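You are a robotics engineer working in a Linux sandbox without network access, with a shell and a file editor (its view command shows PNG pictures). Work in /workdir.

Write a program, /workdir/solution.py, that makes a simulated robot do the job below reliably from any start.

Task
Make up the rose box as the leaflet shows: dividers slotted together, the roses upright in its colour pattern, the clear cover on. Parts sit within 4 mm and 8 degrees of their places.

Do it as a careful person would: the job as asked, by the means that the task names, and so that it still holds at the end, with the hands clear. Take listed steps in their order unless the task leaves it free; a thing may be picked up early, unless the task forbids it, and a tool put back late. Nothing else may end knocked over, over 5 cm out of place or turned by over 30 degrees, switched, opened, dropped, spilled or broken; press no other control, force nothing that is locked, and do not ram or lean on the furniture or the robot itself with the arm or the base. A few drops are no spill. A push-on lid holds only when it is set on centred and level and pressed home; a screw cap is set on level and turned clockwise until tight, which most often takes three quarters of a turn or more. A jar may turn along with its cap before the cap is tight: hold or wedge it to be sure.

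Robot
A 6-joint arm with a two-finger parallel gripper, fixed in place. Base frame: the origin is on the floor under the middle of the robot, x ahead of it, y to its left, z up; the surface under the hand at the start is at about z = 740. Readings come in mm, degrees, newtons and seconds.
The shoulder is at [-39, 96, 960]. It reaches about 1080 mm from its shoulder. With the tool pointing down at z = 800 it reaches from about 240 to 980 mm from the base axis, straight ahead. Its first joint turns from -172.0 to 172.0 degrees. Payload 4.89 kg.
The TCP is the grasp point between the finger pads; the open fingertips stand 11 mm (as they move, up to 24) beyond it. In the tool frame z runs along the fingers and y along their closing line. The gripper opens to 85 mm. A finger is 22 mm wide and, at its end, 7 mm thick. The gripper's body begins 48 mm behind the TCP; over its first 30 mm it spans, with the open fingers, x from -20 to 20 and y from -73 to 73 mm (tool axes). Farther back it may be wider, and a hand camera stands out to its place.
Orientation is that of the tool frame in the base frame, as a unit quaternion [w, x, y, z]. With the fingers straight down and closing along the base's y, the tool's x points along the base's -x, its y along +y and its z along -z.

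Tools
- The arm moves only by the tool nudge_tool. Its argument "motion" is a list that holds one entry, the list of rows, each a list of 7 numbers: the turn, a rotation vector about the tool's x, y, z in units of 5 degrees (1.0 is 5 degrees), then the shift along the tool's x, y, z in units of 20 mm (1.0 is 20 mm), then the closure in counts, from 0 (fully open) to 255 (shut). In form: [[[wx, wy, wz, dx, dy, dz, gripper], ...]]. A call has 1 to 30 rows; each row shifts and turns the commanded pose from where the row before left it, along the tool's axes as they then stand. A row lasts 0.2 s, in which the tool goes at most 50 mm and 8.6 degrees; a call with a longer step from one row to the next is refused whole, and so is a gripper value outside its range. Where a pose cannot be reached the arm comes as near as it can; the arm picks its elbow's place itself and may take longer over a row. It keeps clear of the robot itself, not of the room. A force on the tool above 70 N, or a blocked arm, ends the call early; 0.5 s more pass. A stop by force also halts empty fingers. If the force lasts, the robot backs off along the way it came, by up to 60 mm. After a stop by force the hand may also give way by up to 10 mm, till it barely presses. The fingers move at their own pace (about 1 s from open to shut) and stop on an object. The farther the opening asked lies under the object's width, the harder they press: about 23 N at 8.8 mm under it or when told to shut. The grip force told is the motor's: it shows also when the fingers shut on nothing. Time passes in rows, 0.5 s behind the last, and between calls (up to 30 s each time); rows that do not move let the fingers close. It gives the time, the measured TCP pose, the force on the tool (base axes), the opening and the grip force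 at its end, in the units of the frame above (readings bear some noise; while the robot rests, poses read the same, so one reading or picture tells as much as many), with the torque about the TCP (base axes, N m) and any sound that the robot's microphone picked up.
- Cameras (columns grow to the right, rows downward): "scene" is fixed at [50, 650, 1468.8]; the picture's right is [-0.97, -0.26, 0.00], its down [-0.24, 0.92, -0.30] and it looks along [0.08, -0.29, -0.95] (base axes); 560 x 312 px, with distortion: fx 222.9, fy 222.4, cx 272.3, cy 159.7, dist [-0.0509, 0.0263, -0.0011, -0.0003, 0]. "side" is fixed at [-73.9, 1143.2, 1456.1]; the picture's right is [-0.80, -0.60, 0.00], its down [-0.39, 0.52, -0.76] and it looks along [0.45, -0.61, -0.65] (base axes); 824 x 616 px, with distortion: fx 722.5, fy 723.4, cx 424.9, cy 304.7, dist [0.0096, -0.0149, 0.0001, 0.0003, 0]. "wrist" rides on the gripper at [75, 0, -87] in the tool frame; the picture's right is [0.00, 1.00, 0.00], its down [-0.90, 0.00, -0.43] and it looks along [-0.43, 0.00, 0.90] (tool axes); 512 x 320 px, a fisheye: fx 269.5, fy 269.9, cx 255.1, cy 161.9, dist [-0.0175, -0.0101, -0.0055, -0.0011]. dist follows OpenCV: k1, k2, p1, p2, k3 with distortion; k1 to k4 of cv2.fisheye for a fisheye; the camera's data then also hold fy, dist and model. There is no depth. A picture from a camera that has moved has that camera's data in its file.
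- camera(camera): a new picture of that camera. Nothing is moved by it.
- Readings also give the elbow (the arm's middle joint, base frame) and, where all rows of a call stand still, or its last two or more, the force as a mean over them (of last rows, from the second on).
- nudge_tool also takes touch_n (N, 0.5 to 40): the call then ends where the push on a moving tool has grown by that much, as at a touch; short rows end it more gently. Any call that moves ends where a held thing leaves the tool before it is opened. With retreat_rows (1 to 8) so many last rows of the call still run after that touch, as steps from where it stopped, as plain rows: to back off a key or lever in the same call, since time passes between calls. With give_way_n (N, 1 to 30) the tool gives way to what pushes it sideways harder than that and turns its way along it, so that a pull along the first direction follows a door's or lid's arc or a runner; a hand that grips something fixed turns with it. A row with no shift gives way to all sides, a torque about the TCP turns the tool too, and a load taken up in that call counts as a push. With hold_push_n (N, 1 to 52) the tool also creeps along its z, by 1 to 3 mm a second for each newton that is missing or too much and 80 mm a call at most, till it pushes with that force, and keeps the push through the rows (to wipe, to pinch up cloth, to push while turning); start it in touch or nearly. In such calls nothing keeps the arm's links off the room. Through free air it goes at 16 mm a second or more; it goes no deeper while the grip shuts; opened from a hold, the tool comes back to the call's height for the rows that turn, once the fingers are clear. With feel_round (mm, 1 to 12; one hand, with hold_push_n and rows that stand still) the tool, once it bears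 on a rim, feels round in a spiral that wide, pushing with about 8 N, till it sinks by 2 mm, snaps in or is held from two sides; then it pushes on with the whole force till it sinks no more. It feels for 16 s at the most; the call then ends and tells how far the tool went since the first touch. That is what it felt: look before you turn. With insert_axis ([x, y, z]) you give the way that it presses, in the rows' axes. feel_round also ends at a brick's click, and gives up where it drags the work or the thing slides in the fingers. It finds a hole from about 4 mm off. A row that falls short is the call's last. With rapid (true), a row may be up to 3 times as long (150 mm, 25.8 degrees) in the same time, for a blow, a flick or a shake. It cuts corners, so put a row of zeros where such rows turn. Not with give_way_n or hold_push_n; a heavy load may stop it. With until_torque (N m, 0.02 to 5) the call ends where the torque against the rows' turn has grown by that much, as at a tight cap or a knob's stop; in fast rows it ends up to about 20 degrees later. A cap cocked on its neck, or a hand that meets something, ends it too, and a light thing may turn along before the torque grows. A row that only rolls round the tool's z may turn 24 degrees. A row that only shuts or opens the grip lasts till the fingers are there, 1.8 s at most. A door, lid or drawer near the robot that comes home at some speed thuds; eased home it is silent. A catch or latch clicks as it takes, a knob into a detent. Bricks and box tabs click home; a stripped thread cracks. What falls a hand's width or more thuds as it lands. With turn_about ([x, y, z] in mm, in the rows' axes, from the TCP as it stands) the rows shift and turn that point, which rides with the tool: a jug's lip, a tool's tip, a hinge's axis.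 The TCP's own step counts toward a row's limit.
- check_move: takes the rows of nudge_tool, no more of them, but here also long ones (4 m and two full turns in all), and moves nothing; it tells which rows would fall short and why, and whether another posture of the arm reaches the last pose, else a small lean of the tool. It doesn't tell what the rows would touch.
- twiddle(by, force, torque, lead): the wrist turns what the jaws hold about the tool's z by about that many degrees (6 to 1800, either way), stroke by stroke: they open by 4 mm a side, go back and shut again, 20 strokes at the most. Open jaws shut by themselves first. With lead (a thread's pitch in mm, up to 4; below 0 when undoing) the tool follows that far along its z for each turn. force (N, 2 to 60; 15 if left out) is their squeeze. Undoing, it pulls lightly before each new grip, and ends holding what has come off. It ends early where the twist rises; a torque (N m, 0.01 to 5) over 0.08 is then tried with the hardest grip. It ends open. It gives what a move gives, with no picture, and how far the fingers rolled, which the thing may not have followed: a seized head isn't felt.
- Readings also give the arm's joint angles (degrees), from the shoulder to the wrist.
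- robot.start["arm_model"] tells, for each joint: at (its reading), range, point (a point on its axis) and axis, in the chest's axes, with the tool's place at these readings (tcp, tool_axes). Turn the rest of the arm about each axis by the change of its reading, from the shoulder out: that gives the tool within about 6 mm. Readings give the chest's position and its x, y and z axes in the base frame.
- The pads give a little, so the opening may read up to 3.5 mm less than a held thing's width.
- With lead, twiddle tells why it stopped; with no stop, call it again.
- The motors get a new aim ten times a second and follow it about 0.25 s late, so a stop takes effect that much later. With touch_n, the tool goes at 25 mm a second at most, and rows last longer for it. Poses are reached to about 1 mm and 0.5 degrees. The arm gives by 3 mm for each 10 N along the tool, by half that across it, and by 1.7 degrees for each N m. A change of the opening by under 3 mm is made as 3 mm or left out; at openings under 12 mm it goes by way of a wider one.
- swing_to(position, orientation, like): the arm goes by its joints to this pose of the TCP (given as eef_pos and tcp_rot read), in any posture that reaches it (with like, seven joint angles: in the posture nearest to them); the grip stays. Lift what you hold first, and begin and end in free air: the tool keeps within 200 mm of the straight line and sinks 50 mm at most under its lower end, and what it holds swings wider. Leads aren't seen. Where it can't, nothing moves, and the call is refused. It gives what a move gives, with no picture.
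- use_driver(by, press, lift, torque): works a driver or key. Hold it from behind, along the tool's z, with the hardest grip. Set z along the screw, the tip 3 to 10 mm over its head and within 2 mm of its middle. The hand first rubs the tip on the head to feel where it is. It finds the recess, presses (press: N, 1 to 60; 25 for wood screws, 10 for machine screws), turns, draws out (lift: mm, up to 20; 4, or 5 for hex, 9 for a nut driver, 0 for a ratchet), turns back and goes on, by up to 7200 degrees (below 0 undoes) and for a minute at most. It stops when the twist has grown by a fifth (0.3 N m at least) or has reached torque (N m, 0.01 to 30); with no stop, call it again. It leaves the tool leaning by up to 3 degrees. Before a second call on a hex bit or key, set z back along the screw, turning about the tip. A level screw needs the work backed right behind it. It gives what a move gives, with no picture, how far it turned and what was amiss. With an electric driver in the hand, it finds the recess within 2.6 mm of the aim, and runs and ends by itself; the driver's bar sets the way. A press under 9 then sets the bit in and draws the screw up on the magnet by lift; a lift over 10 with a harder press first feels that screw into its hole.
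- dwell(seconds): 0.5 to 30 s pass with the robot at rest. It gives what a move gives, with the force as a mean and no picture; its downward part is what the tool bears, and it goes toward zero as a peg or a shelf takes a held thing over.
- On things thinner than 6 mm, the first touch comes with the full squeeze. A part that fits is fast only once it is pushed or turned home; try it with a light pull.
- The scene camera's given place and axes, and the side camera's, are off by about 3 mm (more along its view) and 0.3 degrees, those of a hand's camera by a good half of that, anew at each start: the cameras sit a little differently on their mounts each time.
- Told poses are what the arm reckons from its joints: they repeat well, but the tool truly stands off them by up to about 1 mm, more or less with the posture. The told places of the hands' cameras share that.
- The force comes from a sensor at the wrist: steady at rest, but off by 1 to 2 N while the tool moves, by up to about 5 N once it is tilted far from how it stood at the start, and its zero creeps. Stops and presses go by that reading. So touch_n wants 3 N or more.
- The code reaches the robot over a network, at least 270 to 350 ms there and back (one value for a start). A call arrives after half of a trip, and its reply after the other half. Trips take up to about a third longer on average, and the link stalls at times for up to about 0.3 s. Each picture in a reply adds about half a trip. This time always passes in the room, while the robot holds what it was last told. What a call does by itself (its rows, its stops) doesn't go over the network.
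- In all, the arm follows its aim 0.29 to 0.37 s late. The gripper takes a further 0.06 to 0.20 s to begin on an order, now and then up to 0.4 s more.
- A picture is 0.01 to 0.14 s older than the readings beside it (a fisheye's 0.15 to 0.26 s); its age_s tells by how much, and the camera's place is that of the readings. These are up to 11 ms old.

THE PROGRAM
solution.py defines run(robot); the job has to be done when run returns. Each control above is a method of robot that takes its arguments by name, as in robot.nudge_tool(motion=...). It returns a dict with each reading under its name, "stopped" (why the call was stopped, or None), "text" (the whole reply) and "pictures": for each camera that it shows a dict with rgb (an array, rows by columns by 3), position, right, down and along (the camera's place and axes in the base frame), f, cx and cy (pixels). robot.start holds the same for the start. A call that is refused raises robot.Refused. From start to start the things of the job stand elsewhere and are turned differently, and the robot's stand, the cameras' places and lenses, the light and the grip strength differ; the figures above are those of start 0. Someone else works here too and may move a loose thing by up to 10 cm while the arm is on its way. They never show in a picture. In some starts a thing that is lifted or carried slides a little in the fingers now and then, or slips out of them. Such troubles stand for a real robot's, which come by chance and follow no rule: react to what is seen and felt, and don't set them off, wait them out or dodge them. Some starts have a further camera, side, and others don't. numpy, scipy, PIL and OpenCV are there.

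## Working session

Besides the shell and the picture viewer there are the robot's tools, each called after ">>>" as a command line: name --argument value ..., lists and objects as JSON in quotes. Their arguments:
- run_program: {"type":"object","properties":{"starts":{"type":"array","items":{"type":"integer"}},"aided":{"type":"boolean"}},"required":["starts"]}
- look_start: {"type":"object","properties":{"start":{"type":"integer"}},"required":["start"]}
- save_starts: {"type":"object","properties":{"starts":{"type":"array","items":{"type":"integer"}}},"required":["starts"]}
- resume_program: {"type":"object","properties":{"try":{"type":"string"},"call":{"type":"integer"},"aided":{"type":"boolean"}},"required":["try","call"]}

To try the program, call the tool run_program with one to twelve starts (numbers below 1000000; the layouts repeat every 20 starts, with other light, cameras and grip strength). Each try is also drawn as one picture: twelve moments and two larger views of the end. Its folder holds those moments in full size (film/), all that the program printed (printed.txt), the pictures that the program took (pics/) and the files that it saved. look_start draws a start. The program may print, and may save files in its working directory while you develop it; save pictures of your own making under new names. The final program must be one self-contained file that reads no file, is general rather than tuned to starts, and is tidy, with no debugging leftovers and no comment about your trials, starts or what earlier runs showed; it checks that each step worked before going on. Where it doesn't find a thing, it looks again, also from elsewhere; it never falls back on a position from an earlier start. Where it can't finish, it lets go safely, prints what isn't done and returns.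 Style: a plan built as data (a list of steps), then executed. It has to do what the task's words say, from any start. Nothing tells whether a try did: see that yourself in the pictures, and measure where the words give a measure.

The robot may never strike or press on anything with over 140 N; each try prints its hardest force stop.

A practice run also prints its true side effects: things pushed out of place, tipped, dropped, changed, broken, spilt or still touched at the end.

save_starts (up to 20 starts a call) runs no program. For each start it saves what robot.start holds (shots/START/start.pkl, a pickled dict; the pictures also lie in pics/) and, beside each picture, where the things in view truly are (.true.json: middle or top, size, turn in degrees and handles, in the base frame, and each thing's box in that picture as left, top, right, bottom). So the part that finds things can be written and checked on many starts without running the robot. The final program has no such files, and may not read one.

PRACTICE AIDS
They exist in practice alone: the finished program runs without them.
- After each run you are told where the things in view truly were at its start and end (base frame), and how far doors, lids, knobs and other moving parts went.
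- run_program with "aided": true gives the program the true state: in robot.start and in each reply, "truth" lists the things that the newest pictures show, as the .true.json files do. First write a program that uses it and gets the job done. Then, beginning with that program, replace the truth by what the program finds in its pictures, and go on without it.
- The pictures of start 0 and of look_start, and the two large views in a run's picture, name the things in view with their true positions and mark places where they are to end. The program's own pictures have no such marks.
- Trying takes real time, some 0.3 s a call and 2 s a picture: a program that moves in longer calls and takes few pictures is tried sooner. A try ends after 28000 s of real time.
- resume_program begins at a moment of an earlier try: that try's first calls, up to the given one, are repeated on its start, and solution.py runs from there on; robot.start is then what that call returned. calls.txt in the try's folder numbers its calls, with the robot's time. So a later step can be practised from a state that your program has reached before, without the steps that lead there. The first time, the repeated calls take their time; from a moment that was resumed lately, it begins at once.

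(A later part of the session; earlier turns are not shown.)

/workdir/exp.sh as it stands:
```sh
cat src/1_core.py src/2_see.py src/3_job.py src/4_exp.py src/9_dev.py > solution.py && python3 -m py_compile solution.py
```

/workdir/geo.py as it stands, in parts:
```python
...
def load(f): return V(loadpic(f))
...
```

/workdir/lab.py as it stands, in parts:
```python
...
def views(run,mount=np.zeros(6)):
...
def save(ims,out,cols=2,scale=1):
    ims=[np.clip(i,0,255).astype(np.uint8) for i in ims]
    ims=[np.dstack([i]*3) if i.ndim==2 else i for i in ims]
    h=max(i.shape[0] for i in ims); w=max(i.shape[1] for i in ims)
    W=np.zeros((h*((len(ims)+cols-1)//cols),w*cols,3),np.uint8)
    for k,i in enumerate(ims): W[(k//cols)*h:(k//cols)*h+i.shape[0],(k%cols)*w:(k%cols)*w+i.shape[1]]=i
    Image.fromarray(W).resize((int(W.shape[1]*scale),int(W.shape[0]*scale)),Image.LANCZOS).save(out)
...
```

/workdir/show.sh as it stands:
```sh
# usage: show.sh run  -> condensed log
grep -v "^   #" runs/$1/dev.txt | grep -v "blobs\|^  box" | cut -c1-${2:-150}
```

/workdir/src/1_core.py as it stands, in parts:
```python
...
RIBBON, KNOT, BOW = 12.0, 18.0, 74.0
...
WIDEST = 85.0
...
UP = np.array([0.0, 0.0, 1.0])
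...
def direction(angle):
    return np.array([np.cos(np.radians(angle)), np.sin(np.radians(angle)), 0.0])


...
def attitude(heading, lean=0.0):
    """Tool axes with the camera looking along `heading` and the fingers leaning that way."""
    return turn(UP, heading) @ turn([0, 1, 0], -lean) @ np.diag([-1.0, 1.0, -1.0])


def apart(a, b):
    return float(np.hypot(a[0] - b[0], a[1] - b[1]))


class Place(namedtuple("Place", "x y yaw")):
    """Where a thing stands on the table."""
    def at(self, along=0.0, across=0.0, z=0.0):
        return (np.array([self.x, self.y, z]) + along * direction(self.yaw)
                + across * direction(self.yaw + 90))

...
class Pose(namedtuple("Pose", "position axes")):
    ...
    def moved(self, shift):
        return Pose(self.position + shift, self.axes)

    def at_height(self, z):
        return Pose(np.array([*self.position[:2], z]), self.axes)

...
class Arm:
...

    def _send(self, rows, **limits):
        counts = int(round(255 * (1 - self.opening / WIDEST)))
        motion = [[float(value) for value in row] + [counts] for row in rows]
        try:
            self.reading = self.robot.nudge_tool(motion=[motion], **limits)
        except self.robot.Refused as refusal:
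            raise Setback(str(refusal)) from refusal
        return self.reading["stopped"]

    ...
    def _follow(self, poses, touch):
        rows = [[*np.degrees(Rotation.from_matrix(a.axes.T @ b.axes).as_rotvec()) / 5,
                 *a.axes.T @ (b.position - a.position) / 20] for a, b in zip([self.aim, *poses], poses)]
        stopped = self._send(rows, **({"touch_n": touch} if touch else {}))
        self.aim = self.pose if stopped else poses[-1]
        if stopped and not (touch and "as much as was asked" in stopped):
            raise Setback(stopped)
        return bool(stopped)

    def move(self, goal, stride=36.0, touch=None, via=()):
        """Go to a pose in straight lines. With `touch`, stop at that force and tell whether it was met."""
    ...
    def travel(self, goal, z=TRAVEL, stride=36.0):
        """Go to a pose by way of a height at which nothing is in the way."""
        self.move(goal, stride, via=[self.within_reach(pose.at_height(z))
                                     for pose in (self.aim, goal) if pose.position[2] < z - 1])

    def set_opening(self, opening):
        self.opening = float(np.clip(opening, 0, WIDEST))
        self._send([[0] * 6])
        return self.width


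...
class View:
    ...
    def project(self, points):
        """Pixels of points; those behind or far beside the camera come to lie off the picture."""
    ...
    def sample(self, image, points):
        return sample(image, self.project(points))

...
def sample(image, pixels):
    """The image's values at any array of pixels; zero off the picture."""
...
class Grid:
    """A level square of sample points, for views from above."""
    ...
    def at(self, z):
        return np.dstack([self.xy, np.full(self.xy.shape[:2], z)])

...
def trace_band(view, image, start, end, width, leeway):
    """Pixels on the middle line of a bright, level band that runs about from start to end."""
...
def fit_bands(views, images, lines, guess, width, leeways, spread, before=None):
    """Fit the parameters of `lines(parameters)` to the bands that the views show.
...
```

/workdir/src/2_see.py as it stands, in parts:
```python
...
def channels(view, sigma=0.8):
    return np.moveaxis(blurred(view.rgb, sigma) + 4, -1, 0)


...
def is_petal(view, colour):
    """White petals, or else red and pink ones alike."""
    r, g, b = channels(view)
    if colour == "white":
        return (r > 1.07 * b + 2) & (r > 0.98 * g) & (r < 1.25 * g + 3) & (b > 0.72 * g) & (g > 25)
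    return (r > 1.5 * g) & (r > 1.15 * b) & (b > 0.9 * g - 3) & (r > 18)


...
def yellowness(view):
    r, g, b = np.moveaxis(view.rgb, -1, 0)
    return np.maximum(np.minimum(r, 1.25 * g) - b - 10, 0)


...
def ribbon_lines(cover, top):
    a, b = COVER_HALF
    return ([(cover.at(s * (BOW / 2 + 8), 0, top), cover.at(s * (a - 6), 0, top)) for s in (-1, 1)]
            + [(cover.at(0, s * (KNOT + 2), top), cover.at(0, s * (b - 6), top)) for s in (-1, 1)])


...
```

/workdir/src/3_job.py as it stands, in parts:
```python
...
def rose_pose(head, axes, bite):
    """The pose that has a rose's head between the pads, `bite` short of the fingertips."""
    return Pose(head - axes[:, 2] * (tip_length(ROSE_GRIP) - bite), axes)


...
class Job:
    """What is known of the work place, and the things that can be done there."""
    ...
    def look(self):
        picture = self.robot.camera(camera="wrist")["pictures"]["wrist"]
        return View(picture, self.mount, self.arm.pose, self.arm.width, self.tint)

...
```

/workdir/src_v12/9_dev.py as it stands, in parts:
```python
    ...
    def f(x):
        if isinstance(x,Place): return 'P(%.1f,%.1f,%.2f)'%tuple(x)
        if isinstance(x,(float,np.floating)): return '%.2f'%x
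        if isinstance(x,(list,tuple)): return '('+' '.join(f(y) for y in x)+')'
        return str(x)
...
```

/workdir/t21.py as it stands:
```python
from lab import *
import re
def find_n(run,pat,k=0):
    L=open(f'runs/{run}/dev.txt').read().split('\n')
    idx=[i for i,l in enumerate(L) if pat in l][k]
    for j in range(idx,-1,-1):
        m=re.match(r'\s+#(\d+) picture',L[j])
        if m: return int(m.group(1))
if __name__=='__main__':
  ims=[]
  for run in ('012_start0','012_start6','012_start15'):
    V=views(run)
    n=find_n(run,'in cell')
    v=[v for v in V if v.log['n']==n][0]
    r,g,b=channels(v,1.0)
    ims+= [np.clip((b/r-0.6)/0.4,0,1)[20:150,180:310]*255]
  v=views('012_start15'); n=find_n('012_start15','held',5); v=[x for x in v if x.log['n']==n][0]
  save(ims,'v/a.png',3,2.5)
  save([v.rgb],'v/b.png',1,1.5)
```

```bash
cd /workdir && cat > moves.py <<'EOF'
import re,glob,json,sys,numpy as np
# prints the calls around each setback, and the truth that changed
run,pat=sys.argv[1],sys.argv[2]; k=int(sys.argv[3]) if len(sys.argv)>3 else 0; back=int(sys.argv[4]) if len(sys.argv)>4 else 9
L=open(f'runs/{run}/dev.txt').read().split('\n')
i=[j for j,l in enumerate(L) if l.startswith('SETBACK') and pat in l][k]
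for l in L[i-back:i+1]: print(re.sub(r' M \[.*?\]','',l)[:120])
T=[json.loads(l) for l in open(f'runs/{run}/log.jsonl')]
n=max(int(m.group(1)) for l in L[:i] for m in [re.match(r'\s+#(\d+)',l)] if m)
def S(ts): return {(t['name'][:5],tuple(t['centre']),t['yaw'],t['tilt']) for d in ts for t in (d['truth'] or [])}
last={}
def latest(ts):
    out=[]
    for d in ts[::-1]:
        for s in S([d]):
            if not any(s[0]==o[0] and np.linalg.norm(np.subtract(s[1],o[1]))<4 for o in out): out.append(s)
    return out
a=latest([d for d in T if d['n']<=n][-6:]); b=latest([d for d in T if d['n']>n][:7]); allb=latest([d for d in T if d['n']<=n])
far=lambda s,O: not any(s[0]==o[0] and np.linalg.norm(np.subtract(s[1],o[1]))<4 for o in O)
print('  gone',[s for s in a if far(s,b)]); print('  new',[s for s in b if far(s,allb)])
EOF
python3 moves.py 013_start21 "hold nothing"; python3 moves.py 013_start26 "hold nothing"; python3 moves.py 013_start26 "left the" 0 6;  python3 moves.py 013_start26 "left the" 1 4; python3 moves.py 013_start36 "left the" 0 4; python3 moves.py 013_start43 "left the" 0 4; python3 moves.py 013_start43 "left the" 1 4
```

```text
   #409 t 723.80 [681.3, 86.1, 875.6] F [0.6, 0.1, -0.6] w 85.00 0.10   
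   #410 picture wrist
  rose red [666.33  84.12 789.  ] [666.32  84.19 789.55] 0.07
  grip 0 1 14.73 -0.27
   #411 t 726.00 [666.1, 84.0, 849.1] F [-0.1, 0.3, -0.7] w 51.90 0.00   
   #412 t 728.50 [666.4, 84.1, 811.9] F [1.0, 0.0, -0.6] w 51.90 0.10 {'touch_n': 4}  
   #413 t 730.10 [666.4, 84.2, 812.1] F [1.1, 0.0, -0.4] w 32.00 0.10   
   #414 t 731.90 [666.4, 84.2, 812.1] F [0.9, -0.2, -0.6] w 29.20 0.00   
   #415 t 733.40 [666.4, 84.2, 812.1] F [1.1, -0.2, -0.5] w 49.90 0.20   
SETBACK the fingers hold nothing
  gone [('red p', (885.0, 60.0, 865.0), 160.0, 0), ('red p', (790.0, -23.0, 777.0), 130.0, 0)]
  new []
   #258 t 464.90 [640.4, -99.0, 873.9] F [0.6, 0.7, 0.5] w 85.30 0.00   
   #259 picture wrist
  rose pink [623.63 -97.01 789.  ] [623.62 -97.01 787.24] 0.00
  grip 0 5 -14.85 0.15
   #260 t 467.00 [623.7, -97.4, 845.1] F [0.4, 0.8, 0.4] w 52.50 0.10   
   #261 t 469.70 [624.0, -97.4, 807.6] F [0.5, 0.6, 0.6] w 52.50 0.20 {'touch_n': 4}  
   #262 t 471.30 [624.0, -97.4, 807.7] F [0.5, 0.6, 0.9] w 32.50 0.00   
   #263 t 473.20 [624.0, -97.4, 807.7] F [0.2, 0.6, 0.7] w 29.10 0.00   
   #264 t 474.70 [624.0, -97.4, 807.7] F [0.3, 0.6, 0.7] w 50.40 0.00   
SETBACK the fingers hold nothing
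  gone [('pink ', (624.0, -97.0, 777.0), -90.0, 0), ('pink ', (717.0, -413.0, 869.0), -45.0, 0), ('pink ', (624.0, -159.0, 777.0), -90.0, 0)]
  new [('pink ', (601.0, -176.0, 777.0), -86.0, 0)]
  blobs ((P(739.3,-189.7,90.00) 173.00 5.00) (P(764.8,-189.7,90.00) 173.00 6.00) (P(792.0,-189.2,91.47) 173.97 8.84))
divider P(791.7,-189.1,-90.12)
   #69 t 118.80 [791.7, -182.1, 822.8] F [0.0, 0.2, 0.1] w 16.40 0.10   
   #70 t 121.20 [791.5, -182.3, 793.1] F [-0.1, 0.3, 0.3] w 16.40 0.10 {'touch_n': 4}  
   #71 t 122.80 [791.5, -182.3, 793.0] F [0.3, 0.5, 0.4] w 2.90 19.20   
   #72 t 124.50 [791.6, -181.9, 827.6] F [0.4, 0.4, 0.0] w 0.00 18.40  stopped in row 4: the held thing left the tool; t
SETBACK stopped in row 4: the held thing left the tool; the commanded pose is now the measured one
  gone [('long ', (695.0, -462.0, 836.0), -90.0, 0), ('long ', (844.0, -190.0, 766.0), -90.0, 0)]
  new []
   #448 t 809.00 [653.5, -763.6, 874.8] F [1.0, -0.1, 1.3] w 48.40 0.00   
   #449 t 811.10 [653.3, -763.6, 845.0] F [0.7, -0.2, 1.3] w 48.40 0.10 {'touch_n': 4}  
   #450 t 812.90 [653.3, -763.5, 845.2] F [1.6, -0.6, 1.5] w 17.90 24.20   
   #451 t 814.60 [653.0, -763.8, 870.1] F [0.3, -0.1, 0.5] w 0.00 19.00  stopped in row 4: the held thing left the tool;
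SETBACK stopped in row 4: the held thing left the tool; the commanded pose is now the measured one
  gone []
  new []
   #92 t 160.40 [330.9, 515.2, 792.4] F [0.0, -0.4, 1.2] w 16.30 0.10 {'touch_n': 4}  
   #93 t 162.10 [330.9, 515.4, 792.4] F [0.1, 0.7, 0.9] w 2.70 19.70   
   #94 t 163.80 [330.8, 515.3, 827.9] F [-1.0, 0.1, -0.4] w 2.70 20.20   
   #95 t 165.80 [381.7, 506.8, 879.9] F [-0.7, 0.5, 0.3] w 0.00 17.90  stopped in row 5: the held thing left the tool; t
SETBACK stopped in row 5: the held thing left the tool; the commanded pose is now the measured one
  gone [('short', (340.0, 516.0, 766.0), 0.0, 0), ('short', (624.0, 464.0, 836.0), 90.0, 0), ('short', (340.0, 542.0, 766.0), 0.0, 0)]
  new [('short', (341.0, 504.0, 771.0), 0.0, 53)]
  box P(422.1,425.7,89.76)
   #245 t 454.70 [363.8, 397.0, 875.1] F [-0.8, 0.5, -0.5] w 32.80 1.90   
   #246 t 457.90 [363.8, 397.2, 824.1] F [-0.2, -0.3, 0.1] w 32.80 1.40 {'touch_n': 3.5}  
   #247 t 460.20 [364.9, 397.3, 813.5] F [-0.7, 0.3, 0.2] w 32.80 2.40 {'touch_n': 3.5} stopped in row 5: the held thing
SETBACK stopped in row 5: the held thing left the tool; the commanded pose is now the measured one
  gone [('pink ', (418.0, 406.0, 865.0), -165.0, 1), ('pink ', (417.0, 487.0, 869.0), -165.0, 0), ('pink ', (324.0, 741.0, 777.0), -90.0, 0)]
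  new []
   #362 picture wrist
  box P(422.0,426.0,89.90)
   #363 t 681.90 [363.6, 513.4, 879.1] F [-0.5, -0.5, -0.4] w 32.80 1.80   
   #364 t 684.30 [363.9, 513.4, 841.2] F [-0.3, -0.3, -0.5] w 32.00 0.00 {'touch_n': 3.5} stopped in row 9: the held thi
SETBACK stopped in row 9: the held thing left the tool; the commanded pose is now the measured one
  gone [('red p', (418.0, 487.0, 865.0), -165.0, 0), ('red p', (262.0, 679.0, 777.0), -90.0, 0), ('red p', (417.0, 365.0, 864.0), -150.0, 0), ('red p', (386.0, 679.0, 777.0), -90.0, 0)]
  new [('red p', (364.0, 514.0, 782.0), -165.0, 0)]
```

```bash
cd /workdir && sh show.sh 013_start32 230 | sed -n '/set a white/,$p' | head -12; for s in 21 25 26 30 43 47; do sh show.sh 013_start$s 110 | sed -n '/put the cover/,$p' | head -9 | grep -v survey; done; cat > t26.py <<'EOF'
from lab import *
from t21 import find_n
ims=[]
for run in ('013_start25','013_start26'):
    n=find_n(run,"isn't where"); ims.append([v for v in views(run) if v.log['n']==n][0].rgb*1.2)
V=views('013_start32'); n=find_n('013_start32','in cell'); k=[i for i,v in enumerate(V) if v.log['n']==n][0]
ims+=[V[k+1].rgb*1.2,is_petal(V[k+1],'white')*255.]
save(ims,'v/a.png',2,1.2)
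EOF
python3 t26.py
```

```text
STEP set a white rose (white -29.00 0)
  rose white [436.85 803.26 789.  ] [436.82 803.17 788.19] 0.08
  grip 0 5 59.90 44.90
  put [0.36 0.56 0.23] 33.10 3.60
  in cell (-29.00 0) [ 0.9  -0.43]
STEP set a white rose (white 29.00 0)
survey () P(505.9,129.0,12.00) 12 ((p [374. 752.]) (p [437. 741.]) (r [352. 604.]) (r [437. 617.]) (p [334. 446.]) (w [312. 741.]) (w [479. 398.]) (p [312. 803.]) (p [374. 680.]) (r [312. 680.]) (p [322. 530.]) (r [500. 877.]))
survey () P(506.0,129.2,15.00) 12 ((p [437. 741.]) (p [373. 753.]) (w [313. 742.]) (p [313. 803.]) (r [352. 603.]) (r [437. 617.]) (p [333. 446.]) (w [479. 400.]) (p [375. 679.]) (r [313. 680.]) (p [322. 531.]) (r [504. 875.]))
SETBACK the part isn't to be seen
STEP set a white rose (white 29.00 0)
  in cell (29.00 0) None
survey () P(505.7,129.2,12.00) 12 ((p [374. 752.]) (p [437. 741.]) (r [352. 604.]) (r [436. 618.]) (p [334. 446.]) (w [312. 741.]) (w [479. 400.]) (p [312. 803.]) (p [374. 680.]) (r [312. 681.]) (p [322. 530.]) (r [499. 876.]))
STEP put the cover on ()
cover P(1095.4,-94.1,153.00) (P(1093.5,-96.2,154.33) 814.62)
  way (False 35)
  held P(877.7,74.1,134.33) 898.52 (P(877.8,74.1,134.19) 898.52)
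  lowered 0 0 [ 0.71 -0.09 -1.48] [ 3.5 -0.7  4.4]
cover P(846.1,106.4,135.00) (P(846.0,106.9,134.76) 818.90)
STEP put the cover on ()
cover P(558.7,-821.9,93.00) (P(557.8,-823.2,92.16) 816.75)
  way (False 15)
SETBACK the box isn't where it was
STEP put the cover on ()
cover P(557.4,-823.0,93.00) (P(559.7,-824.0,92.09) 812.80)
  way (False 15)
SETBACK the box isn't where it was
STEP put the cover on ()
cover P(703.2,-823.5,81.00) (P(702.8,-823.4,80.86) 814.58)
  way None
  draw near (False 45 24 8)
cover P(656.8,-768.3,105.00) (P(656.0,-769.7,103.41) 814.70)
  way (False 20)
SETBACK the box isn't where it was
STEP put the cover on ()
STEP put the cover on ()
cover P(1061.0,-167.4,126.00) (P(1060.3,-169.0,125.21) 815.12)
  way (False 40)
  held P(817.4,-7.4,134.71) 898.72 (P(816.4,-2.0,136.58) 898.72)
  lowered 0 0 [ 0.42 -0.26 40.02] [ 0.4 -0.6 -0.8]
  lowered 2 0 [-1.38  2.14 39.82] [ 0.4 -0.4  0.6]
  lowered 2 180 [ 0.72 -1.86 40.12] [ 0.1 -0.2 -1.4]
  lowered 2 90 [-1.28 -1.06 39.62] [-0.3 -0.2  0.6]
  lowered 2 270 [ 1.92  1.44 40.02] [ 0.5 -0.3 -2.1]
STEP put the cover on ()
cover P(432.1,111.7,60.00) (P(432.3,111.7,58.76) 816.39)
  way (False 0)
  held P(420.7,365.9,90.03) 897.09 (P(421.7,365.6,89.93) 897.09)
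  lowered 0 0 [-0.04 -0.38  0.19] [-0.7 -0.5 -2.4]
cover P(421.9,425.9,90.00) (P(421.2,426.1,89.87) 820.40)
STEP put the cover on ()
cover P(453.2,90.1,126.00) (P(453.3,91.7,124.48) 814.93)
  way (False 0)
  held P(424.5,365.3,269.51) 897.13 (P(424.2,364.9,269.44) 897.13)
  lowered 0 0 [-0.07  0.1  -1.07] [-0.3  0.7 -1.7]
cover P(424.1,424.9,90.00) (P(425.0,424.9,89.93) 819.61)
```

View /workdir/v/a.png

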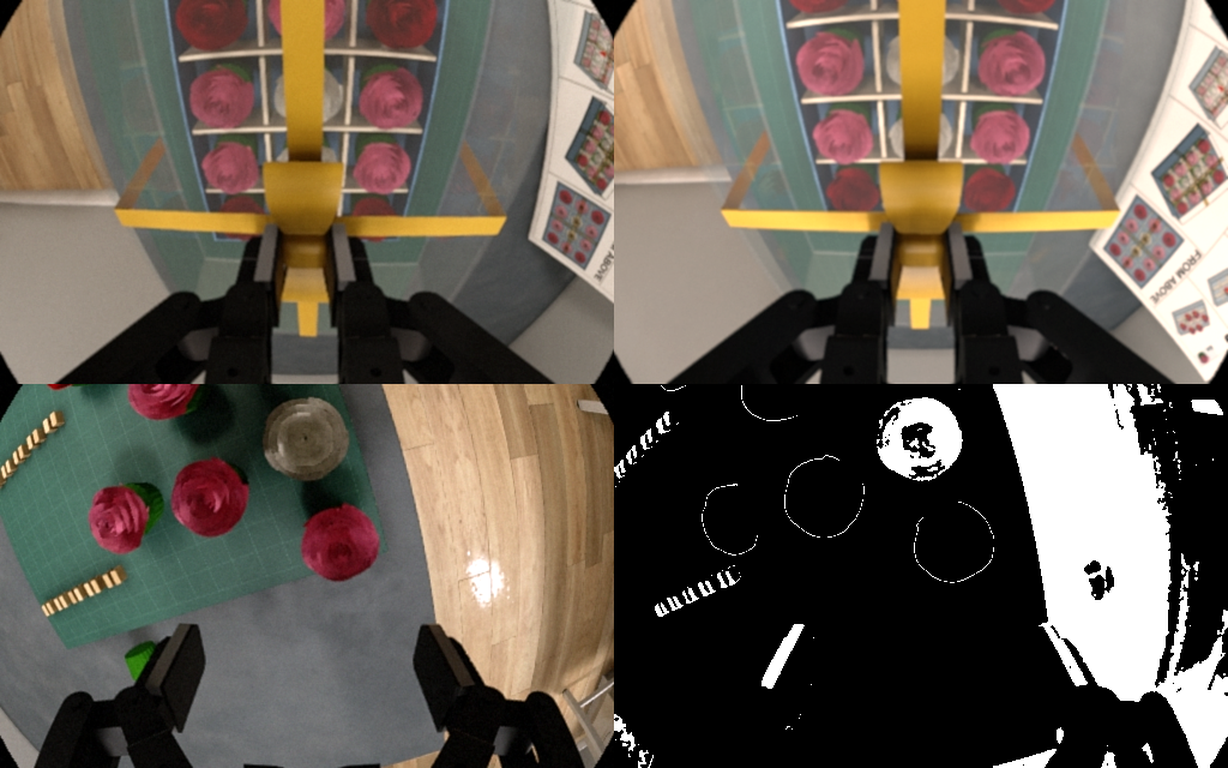

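```bash
cd /workdir && sh show.sh 013_start30 110 | tail -3; cat > t27.py <<'EOF'
from lab import *
from t21 import find_n
import os
for run in sorted(os.path.basename(d) for d in glob.glob('runs/01[23]_*')):
    px=[]; V=views(run)
    for v in V[:110]:
        for t in v.log['truth'] or []:
            c=np.array(t['centre'],float)
            if t['name'].startswith('white') and c[2]<785 and apart(c,v.position)<70 and v.log['w']>80:
                g=Grid(c,11,1.0); im=np.dstack(channels(v)); s=v.sample(im,g.at(c[2]+20)).reshape(-1,3); px.append(s[s[:,0]>0])
    if not px: continue
    p=np.concatenate(px); r,g,b=p.T
    print(run,V[0].tint,'r/g',np.percentile(r/g,[1,50,99]),'b/g',np.percentile(b/g,[1,50,99]),'r/b',np.percentile(r/b,[1,50]),'g',np.percentile(g,[1,50]))
ims=[]
for run in ('013_start30','013_start21'):
    n=find_n(run,"held",-1); ims.append([v for v in views(run) if v.log['n']==n][0].rgb*1.2)
save(ims,'v/a.png',2,1.4)
EOF
python3 t27.py
```

```text
  lowered 4 270 [ 2.82  2.64 32.42] [ 1.3 -0.6 -2.4]
  lowered 4 45 [-4.28  0.54  4.72] [-1.1  0.3 -3. ]
cover P(773.6,29.4,132.00) (P(772.8,30.9,132.72) 820.41)
012_start0 [0.97 1.02 1.01] r/g [1.11 1.17 1.22] b/g [0.7  0.8  0.89] r/b [1.25 1.46] g [50.47 72.69]
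012_start15 [0.95 1.04 1.01] r/g [1.12 1.15 1.2 ] b/g [0.73 0.85 0.91] r/b [1.24 1.36] g [47.67 79.  ]
012_start6 [0.96 1.03 1.01] r/g [1.09 1.11 1.15] b/g [0.8  0.87 0.92] r/b [1.19 1.28] g [ 77.97 118.92]
012_start9 [0.96 1.03 1.01] r/g [1.1  1.12 1.15] b/g [0.78 0.85 0.91] r/b [1.21 1.32] g [ 83.3  117.46]
013_start21 [0.96 1.04 1.  ] r/g [1.1  1.13 1.18] b/g [0.77 0.86 0.92] r/b [1.2  1.32] g [ 60.65 100.16]
013_start25 [1.   1.02 0.98] r/g [1.1  1.15 1.2 ] b/g [0.73 0.82 0.9 ] r/b [1.23 1.39] g [62.51 94.11]
013_start26 [0.9  1.02 1.09] r/g [1.11 1.13 1.16] b/g [0.8  0.86 0.9 ] r/b [1.22 1.32] g [ 67.22 100.77]
013_start30 [0.96 1.03 1.01] r/g [1.12 1.15 1.36] b/g [0.32 0.83 0.9 ] r/b [1.24 1.38] g [57.78 99.85]
013_start32 [1.   1.02 0.97] r/g [1.08 1.14 1.19] b/g [0.67 0.79 0.91] r/b [1.19 1.44] g [52.63 75.46]
013_start36 [0.9  1.02 1.08] r/g [1.08 1.11 1.15] b/g [0.81 0.87 0.95] r/b [1.15 1.28] g [ 81.13 116.53]
013_start43 [0.98 1.03 0.99] r/g [1.1  1.14 1.34] b/g [0.38 0.84 0.9 ] r/b [1.23 1.36] g [52.73 84.15]
013_start47 [0.96 1.01 1.03] r/g [1.1  1.14 1.36] b/g [0.35 0.84 0.89] r/b [1.24 1.36] g [50.08 90.56]
```

View /workdir/v/a.png

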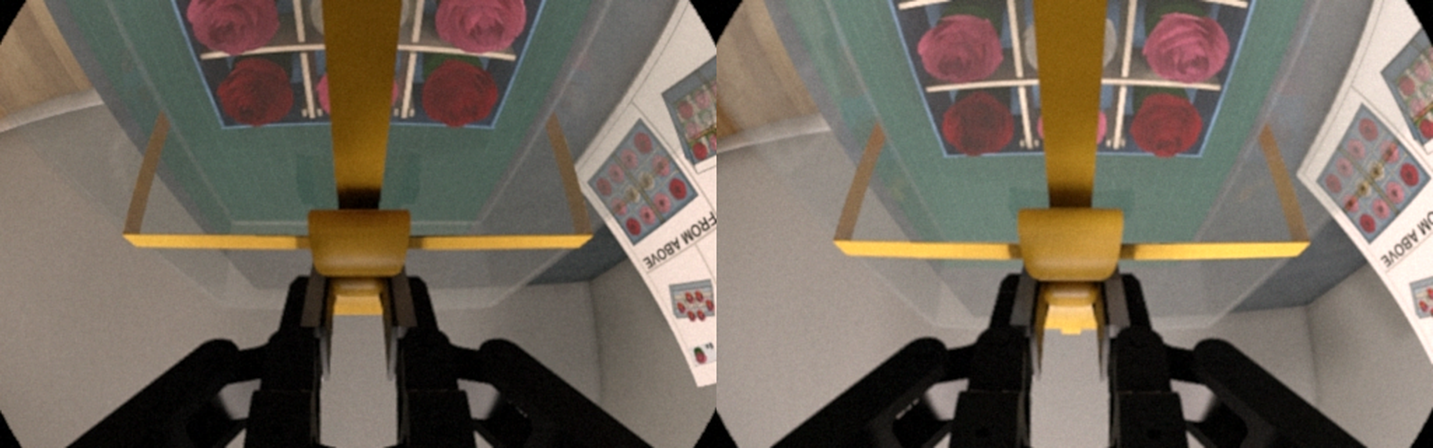

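```bash
cd /workdir && cat > t28.py <<'EOF'
from lab import *
from t21 import find_n
import re
ims=[]
for run,k in (('013_start30',-1),('012_start15',-2)):
    n=find_n(run,"held",k); v=[v for v in views(run) if v.log['n']==n][0]
    l=[l for l in open(f'runs/{run}/dev.txt') if '  held' in l][k]
    m=re.match(r'\s+held P\((.*?)\) ([\d.]+) ',l); held=Place(*map(float,m.group(1).split(','))); top=float(m.group(2))
    Y=yellowness(v); im=np.dstack([Y*2]*3); im=cv2.resize(im,None,fx=2,fy=2,interpolation=cv2.INTER_NEAREST)
    for seg in ribbon_lines(held,top):
        for p in v.project(np.linspace(*seg,20)): cv2.circle(im,(int(p[0]*2+1),int(p[1]*2+1)),1,(0,255,0),-1)
        for p in trace_band(v,Y,*seg,RIBBON,6): cv2.circle(im,(int(p[0]*2+1),int(p[1]*2+1)),1,(255,0,0),-1)
    ims.append(im[:520,60:960])
    print(fit_bands([v], [Y], lambda v: ribbon_lines(Place(*v[:3]), v[3]), [*held, top], RIBBON, (6, 3, 2), [30, 30, 10, .5]),held)
save(ims,'v/a.png',2,0.85)
EOF
python3 t28.py
```

```text
(array([816.37,  -2.01, 136.59, 898.72]), array([ 8,  9, 16,  0])) Place(x=817.4, y=-7.4, yaw=134.71)
(array([522.42, 731.69, 181.08, 897.42]), array([16, 17,  1, 16])) Place(x=524.1, y=733.0, yaw=180.24)
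```

View /workdir/v/a.png

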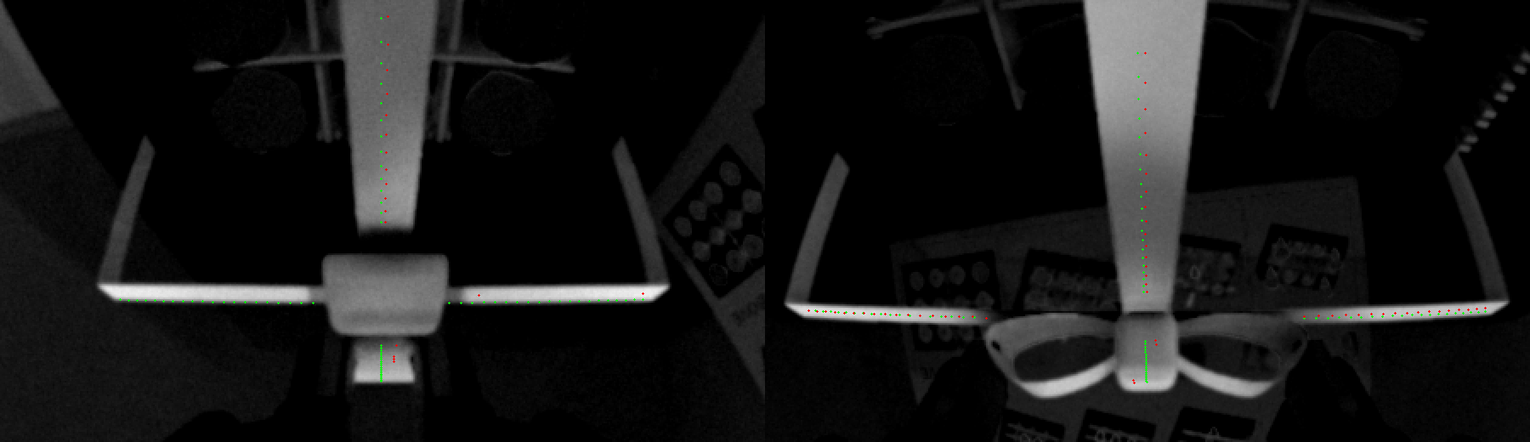

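```bash
cd /workdir && python3 - <<'EOF'
def sub(path, old, new, count=1):
    s=open(path).read()
    assert s.count(old)>=1, old
    open(path,'w').write(s.replace(old,new,count))
c='src/1_core.py'
sub(c,'''    def _send(self, rows, **limits):
        counts = int(round(255 * (1 - self.opening / WIDEST)))
        motion = [[float(value) for value in row] + [counts] for row in rows]
''','''    def _send(self, rows, **limits):
        motion = [[*map(float, step), round(255 * (1 - opening / WIDEST))] for *step, opening in rows]
''')
sub(c,'''*a.axes.T @ (b.position - a.position) / 20] for a, b in zip([self.aim, *poses], poses)]''','''*a.axes.T @ (b.position - a.position) / 20, self.opening] for a, b in zip([self.aim, *poses], poses)]''')
sub(c,'''    def set_opening(self, opening):
        self.opening = float(np.clip(opening, 0, WIDEST))
        self._send([[0] * 6])
        return self.width
''','''    def set_opening(self, *openings):
        """Drive the fingers to these openings, one after the other."""
        self.opening = float(openings[-1])
        self._send([[0, 0, 0, 0, 0, 0, float(opening)] for opening in openings])
''')
sub('src/2_see.py','(r < 1.25 * g + 3) & (b > 0.72 * g)','(r < 1.3 * g + 3) & (b > 0.58 * g)')
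EOF
cat > src/4_exp.py <<'EOF'
def run(robot):
    robot.start=dict(robot.start)
    import pickle
    s0=pickle.load(open('/workdir/shots/1/start.pkl','rb'))
    for k in ('arm_model','chest position'): robot.start.setdefault(k,s0[k])
    job=Job(robot); arm=job.arm; arm.opening=52
    R=[(614.3,196.7,14.7),(596.6,127.1,0),(596.9,301.6,0),(552.5,258.2,0),(508.8,301.8,30)]
    for k,(x,y,h) in enumerate(R):
        p=rose_pose(np.array([x,y,789.]),attitude(h),5 if k%2==0 else 1)
        if k:
            arm.travel(p.moved(38*UP),875); arm.move(p,5,4)
        out=[]
        for rep in range(3):
            t=arm.reading['t']; arm.set_opening(44,41,38)
            out.append('| %.1f/%.1f(%.1f)%s'%(arm.width,arm.grip,arm.reading['t']-t,'!' if arm.reading['stopped'] else ''))
            try:
                arm.move(p.moved(70*UP+60*direction(45)),36,via=[p.moved(70*UP)]); out.append('%.1f/%.1f'%(arm.width,arm.grip))
                if rep==2: job.look()
                arm.move(p.moved(70*UP),36)
                arm.move(p,8,4); out.append('%.1f/%.1f'%(arm.width,arm.grip))
            except Setback as e:
                out.append(str(e)[:40]); break
            arm.set_opening(50)
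        print(*out)
        arm.set_opening(52); arm.move(arm.aim.at_height(860),20)
EOF
sh exp.sh
```

```text
(no output)
```

>>> resume_program --try "013_start21" --call 172

```text
start 21: the program ran to its end; ended at 457 s after 78 calls; force stops 0; side effects: none; picture: runs/015_start21/film.png
truly, at the start (base frame, mm): long divider middle [713.0, 373.0, 766.0], turned -45.0 degrees; long divider middle [731.0, 392.0, 766.0], turned -45.0 degrees; short divider middle [658.0, 318.0, 766.0], turned -45.0 degrees; short divider middle [676.0, 337.0, 766.0], turned -45.0 degrees; short divider middle [694.0, 355.0, 766.0], turned -45.0 degrees; red paper rose middle [554.0, 170.0, 777.0], turned -45.0 degrees; pink paper rose middle [598.0, 302.0, 777.0], turned -45.0 degrees; pink paper rose middle [510.0, 302.0, 777.0], turned -45.0 degrees; red paper rose middle [790.0, -23.0, 777.0], turned 130.0 degrees; pink paper rose middle [615.0, 197.0, 777.0], turned -46.0 degrees; white paper rose middle [510.0, 214.0, 777.0], turned -45.0 degrees; white paper rose middle [554.0, 346.0, 777.0], turned -45.0 degrees; pink paper rose middle [598.0, 127.0, 777.0], turned -45.0 degrees; red paper rose middle [641.0, 258.0, 777.0], turned -45.0 degrees; pink paper rose middle [554.0, 258.0, 777.0], turned -45.0 degrees; pink paper rose middle [450.0, 255.0, 777.0], turned 145.0 degrees
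truly, at the end (base frame, mm): long divider middle [867.0, 126.0, 771.0], turned -45.0 degrees; long divider middle [826.0, 85.0, 771.0], turned -45.0 degrees; short divider middle [806.0, 147.0, 771.0], turned 45.0 degrees; short divider middle [887.0, 65.0, 771.0], turned 45.0 degrees; short divider middle [847.0, 106.0, 771.0], turned 45.0 degrees; red paper rose middle [554.0, 170.0, 777.0], turned -45.0 degrees; pink paper rose middle [538.0, 327.0, 769.0], turned -162.0 degrees; pink paper rose middle [509.0, 302.0, 777.0], turned -45.0 degrees; red paper rose middle [790.0, -23.0, 777.0], turned 130.0 degrees; pink paper rose middle [615.0, 196.0, 777.0], turned -49.0 degrees; white paper rose middle [865.0, 85.0, 782.0], turned -45.0 degrees; white paper rose middle [826.0, 127.0, 782.0], turned -60.0 degrees; pink paper rose middle [609.0, 139.0, 777.0], turned -45.0 degrees; red paper rose middle [641.0, 258.0, 777.0], turned -45.0 degrees; pink paper rose middle [554.0, 259.0, 777.0], turned -45.0 degrees; pink paper rose middle [450.0, 255.0, 777.0], turned 146.0 degrees
| 36.3/1.8(2.1) 36.3/1.6 35.9/1.8 | 36.3/2.0(1.9) 35.9/0.8 35.9/1.7 | 36.3/2.4(1.7) 35.9/1.5 35.9/1.6
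| 39.4/1.5(2.3)! 38.6/0.8 38.6/1.0 | 36.7/2.2(2.0) 36.3/0.6 stopped in row 2: the held thing left th
| 39.4/1.3(2.3)! 37.8/0.1 37.8/0.0 | 37.8/0.1(1.8) 37.8/0.0 37.8/0.0 | 37.8/0.1(1.8) 37.8/0.0 37.8/0.0
| 36.7/2.1(2.1) 36.7/0.9 stopped in row 9: the held thing left th
| 37.1/1.1(1.9) 37.1/1.1 37.1/1.6 | 36.7/1.2(2.2) 36.7/1.4 36.7/1.6 | 37.4/0.5(1.9) 37.4/1.0 37.4/1.0
```

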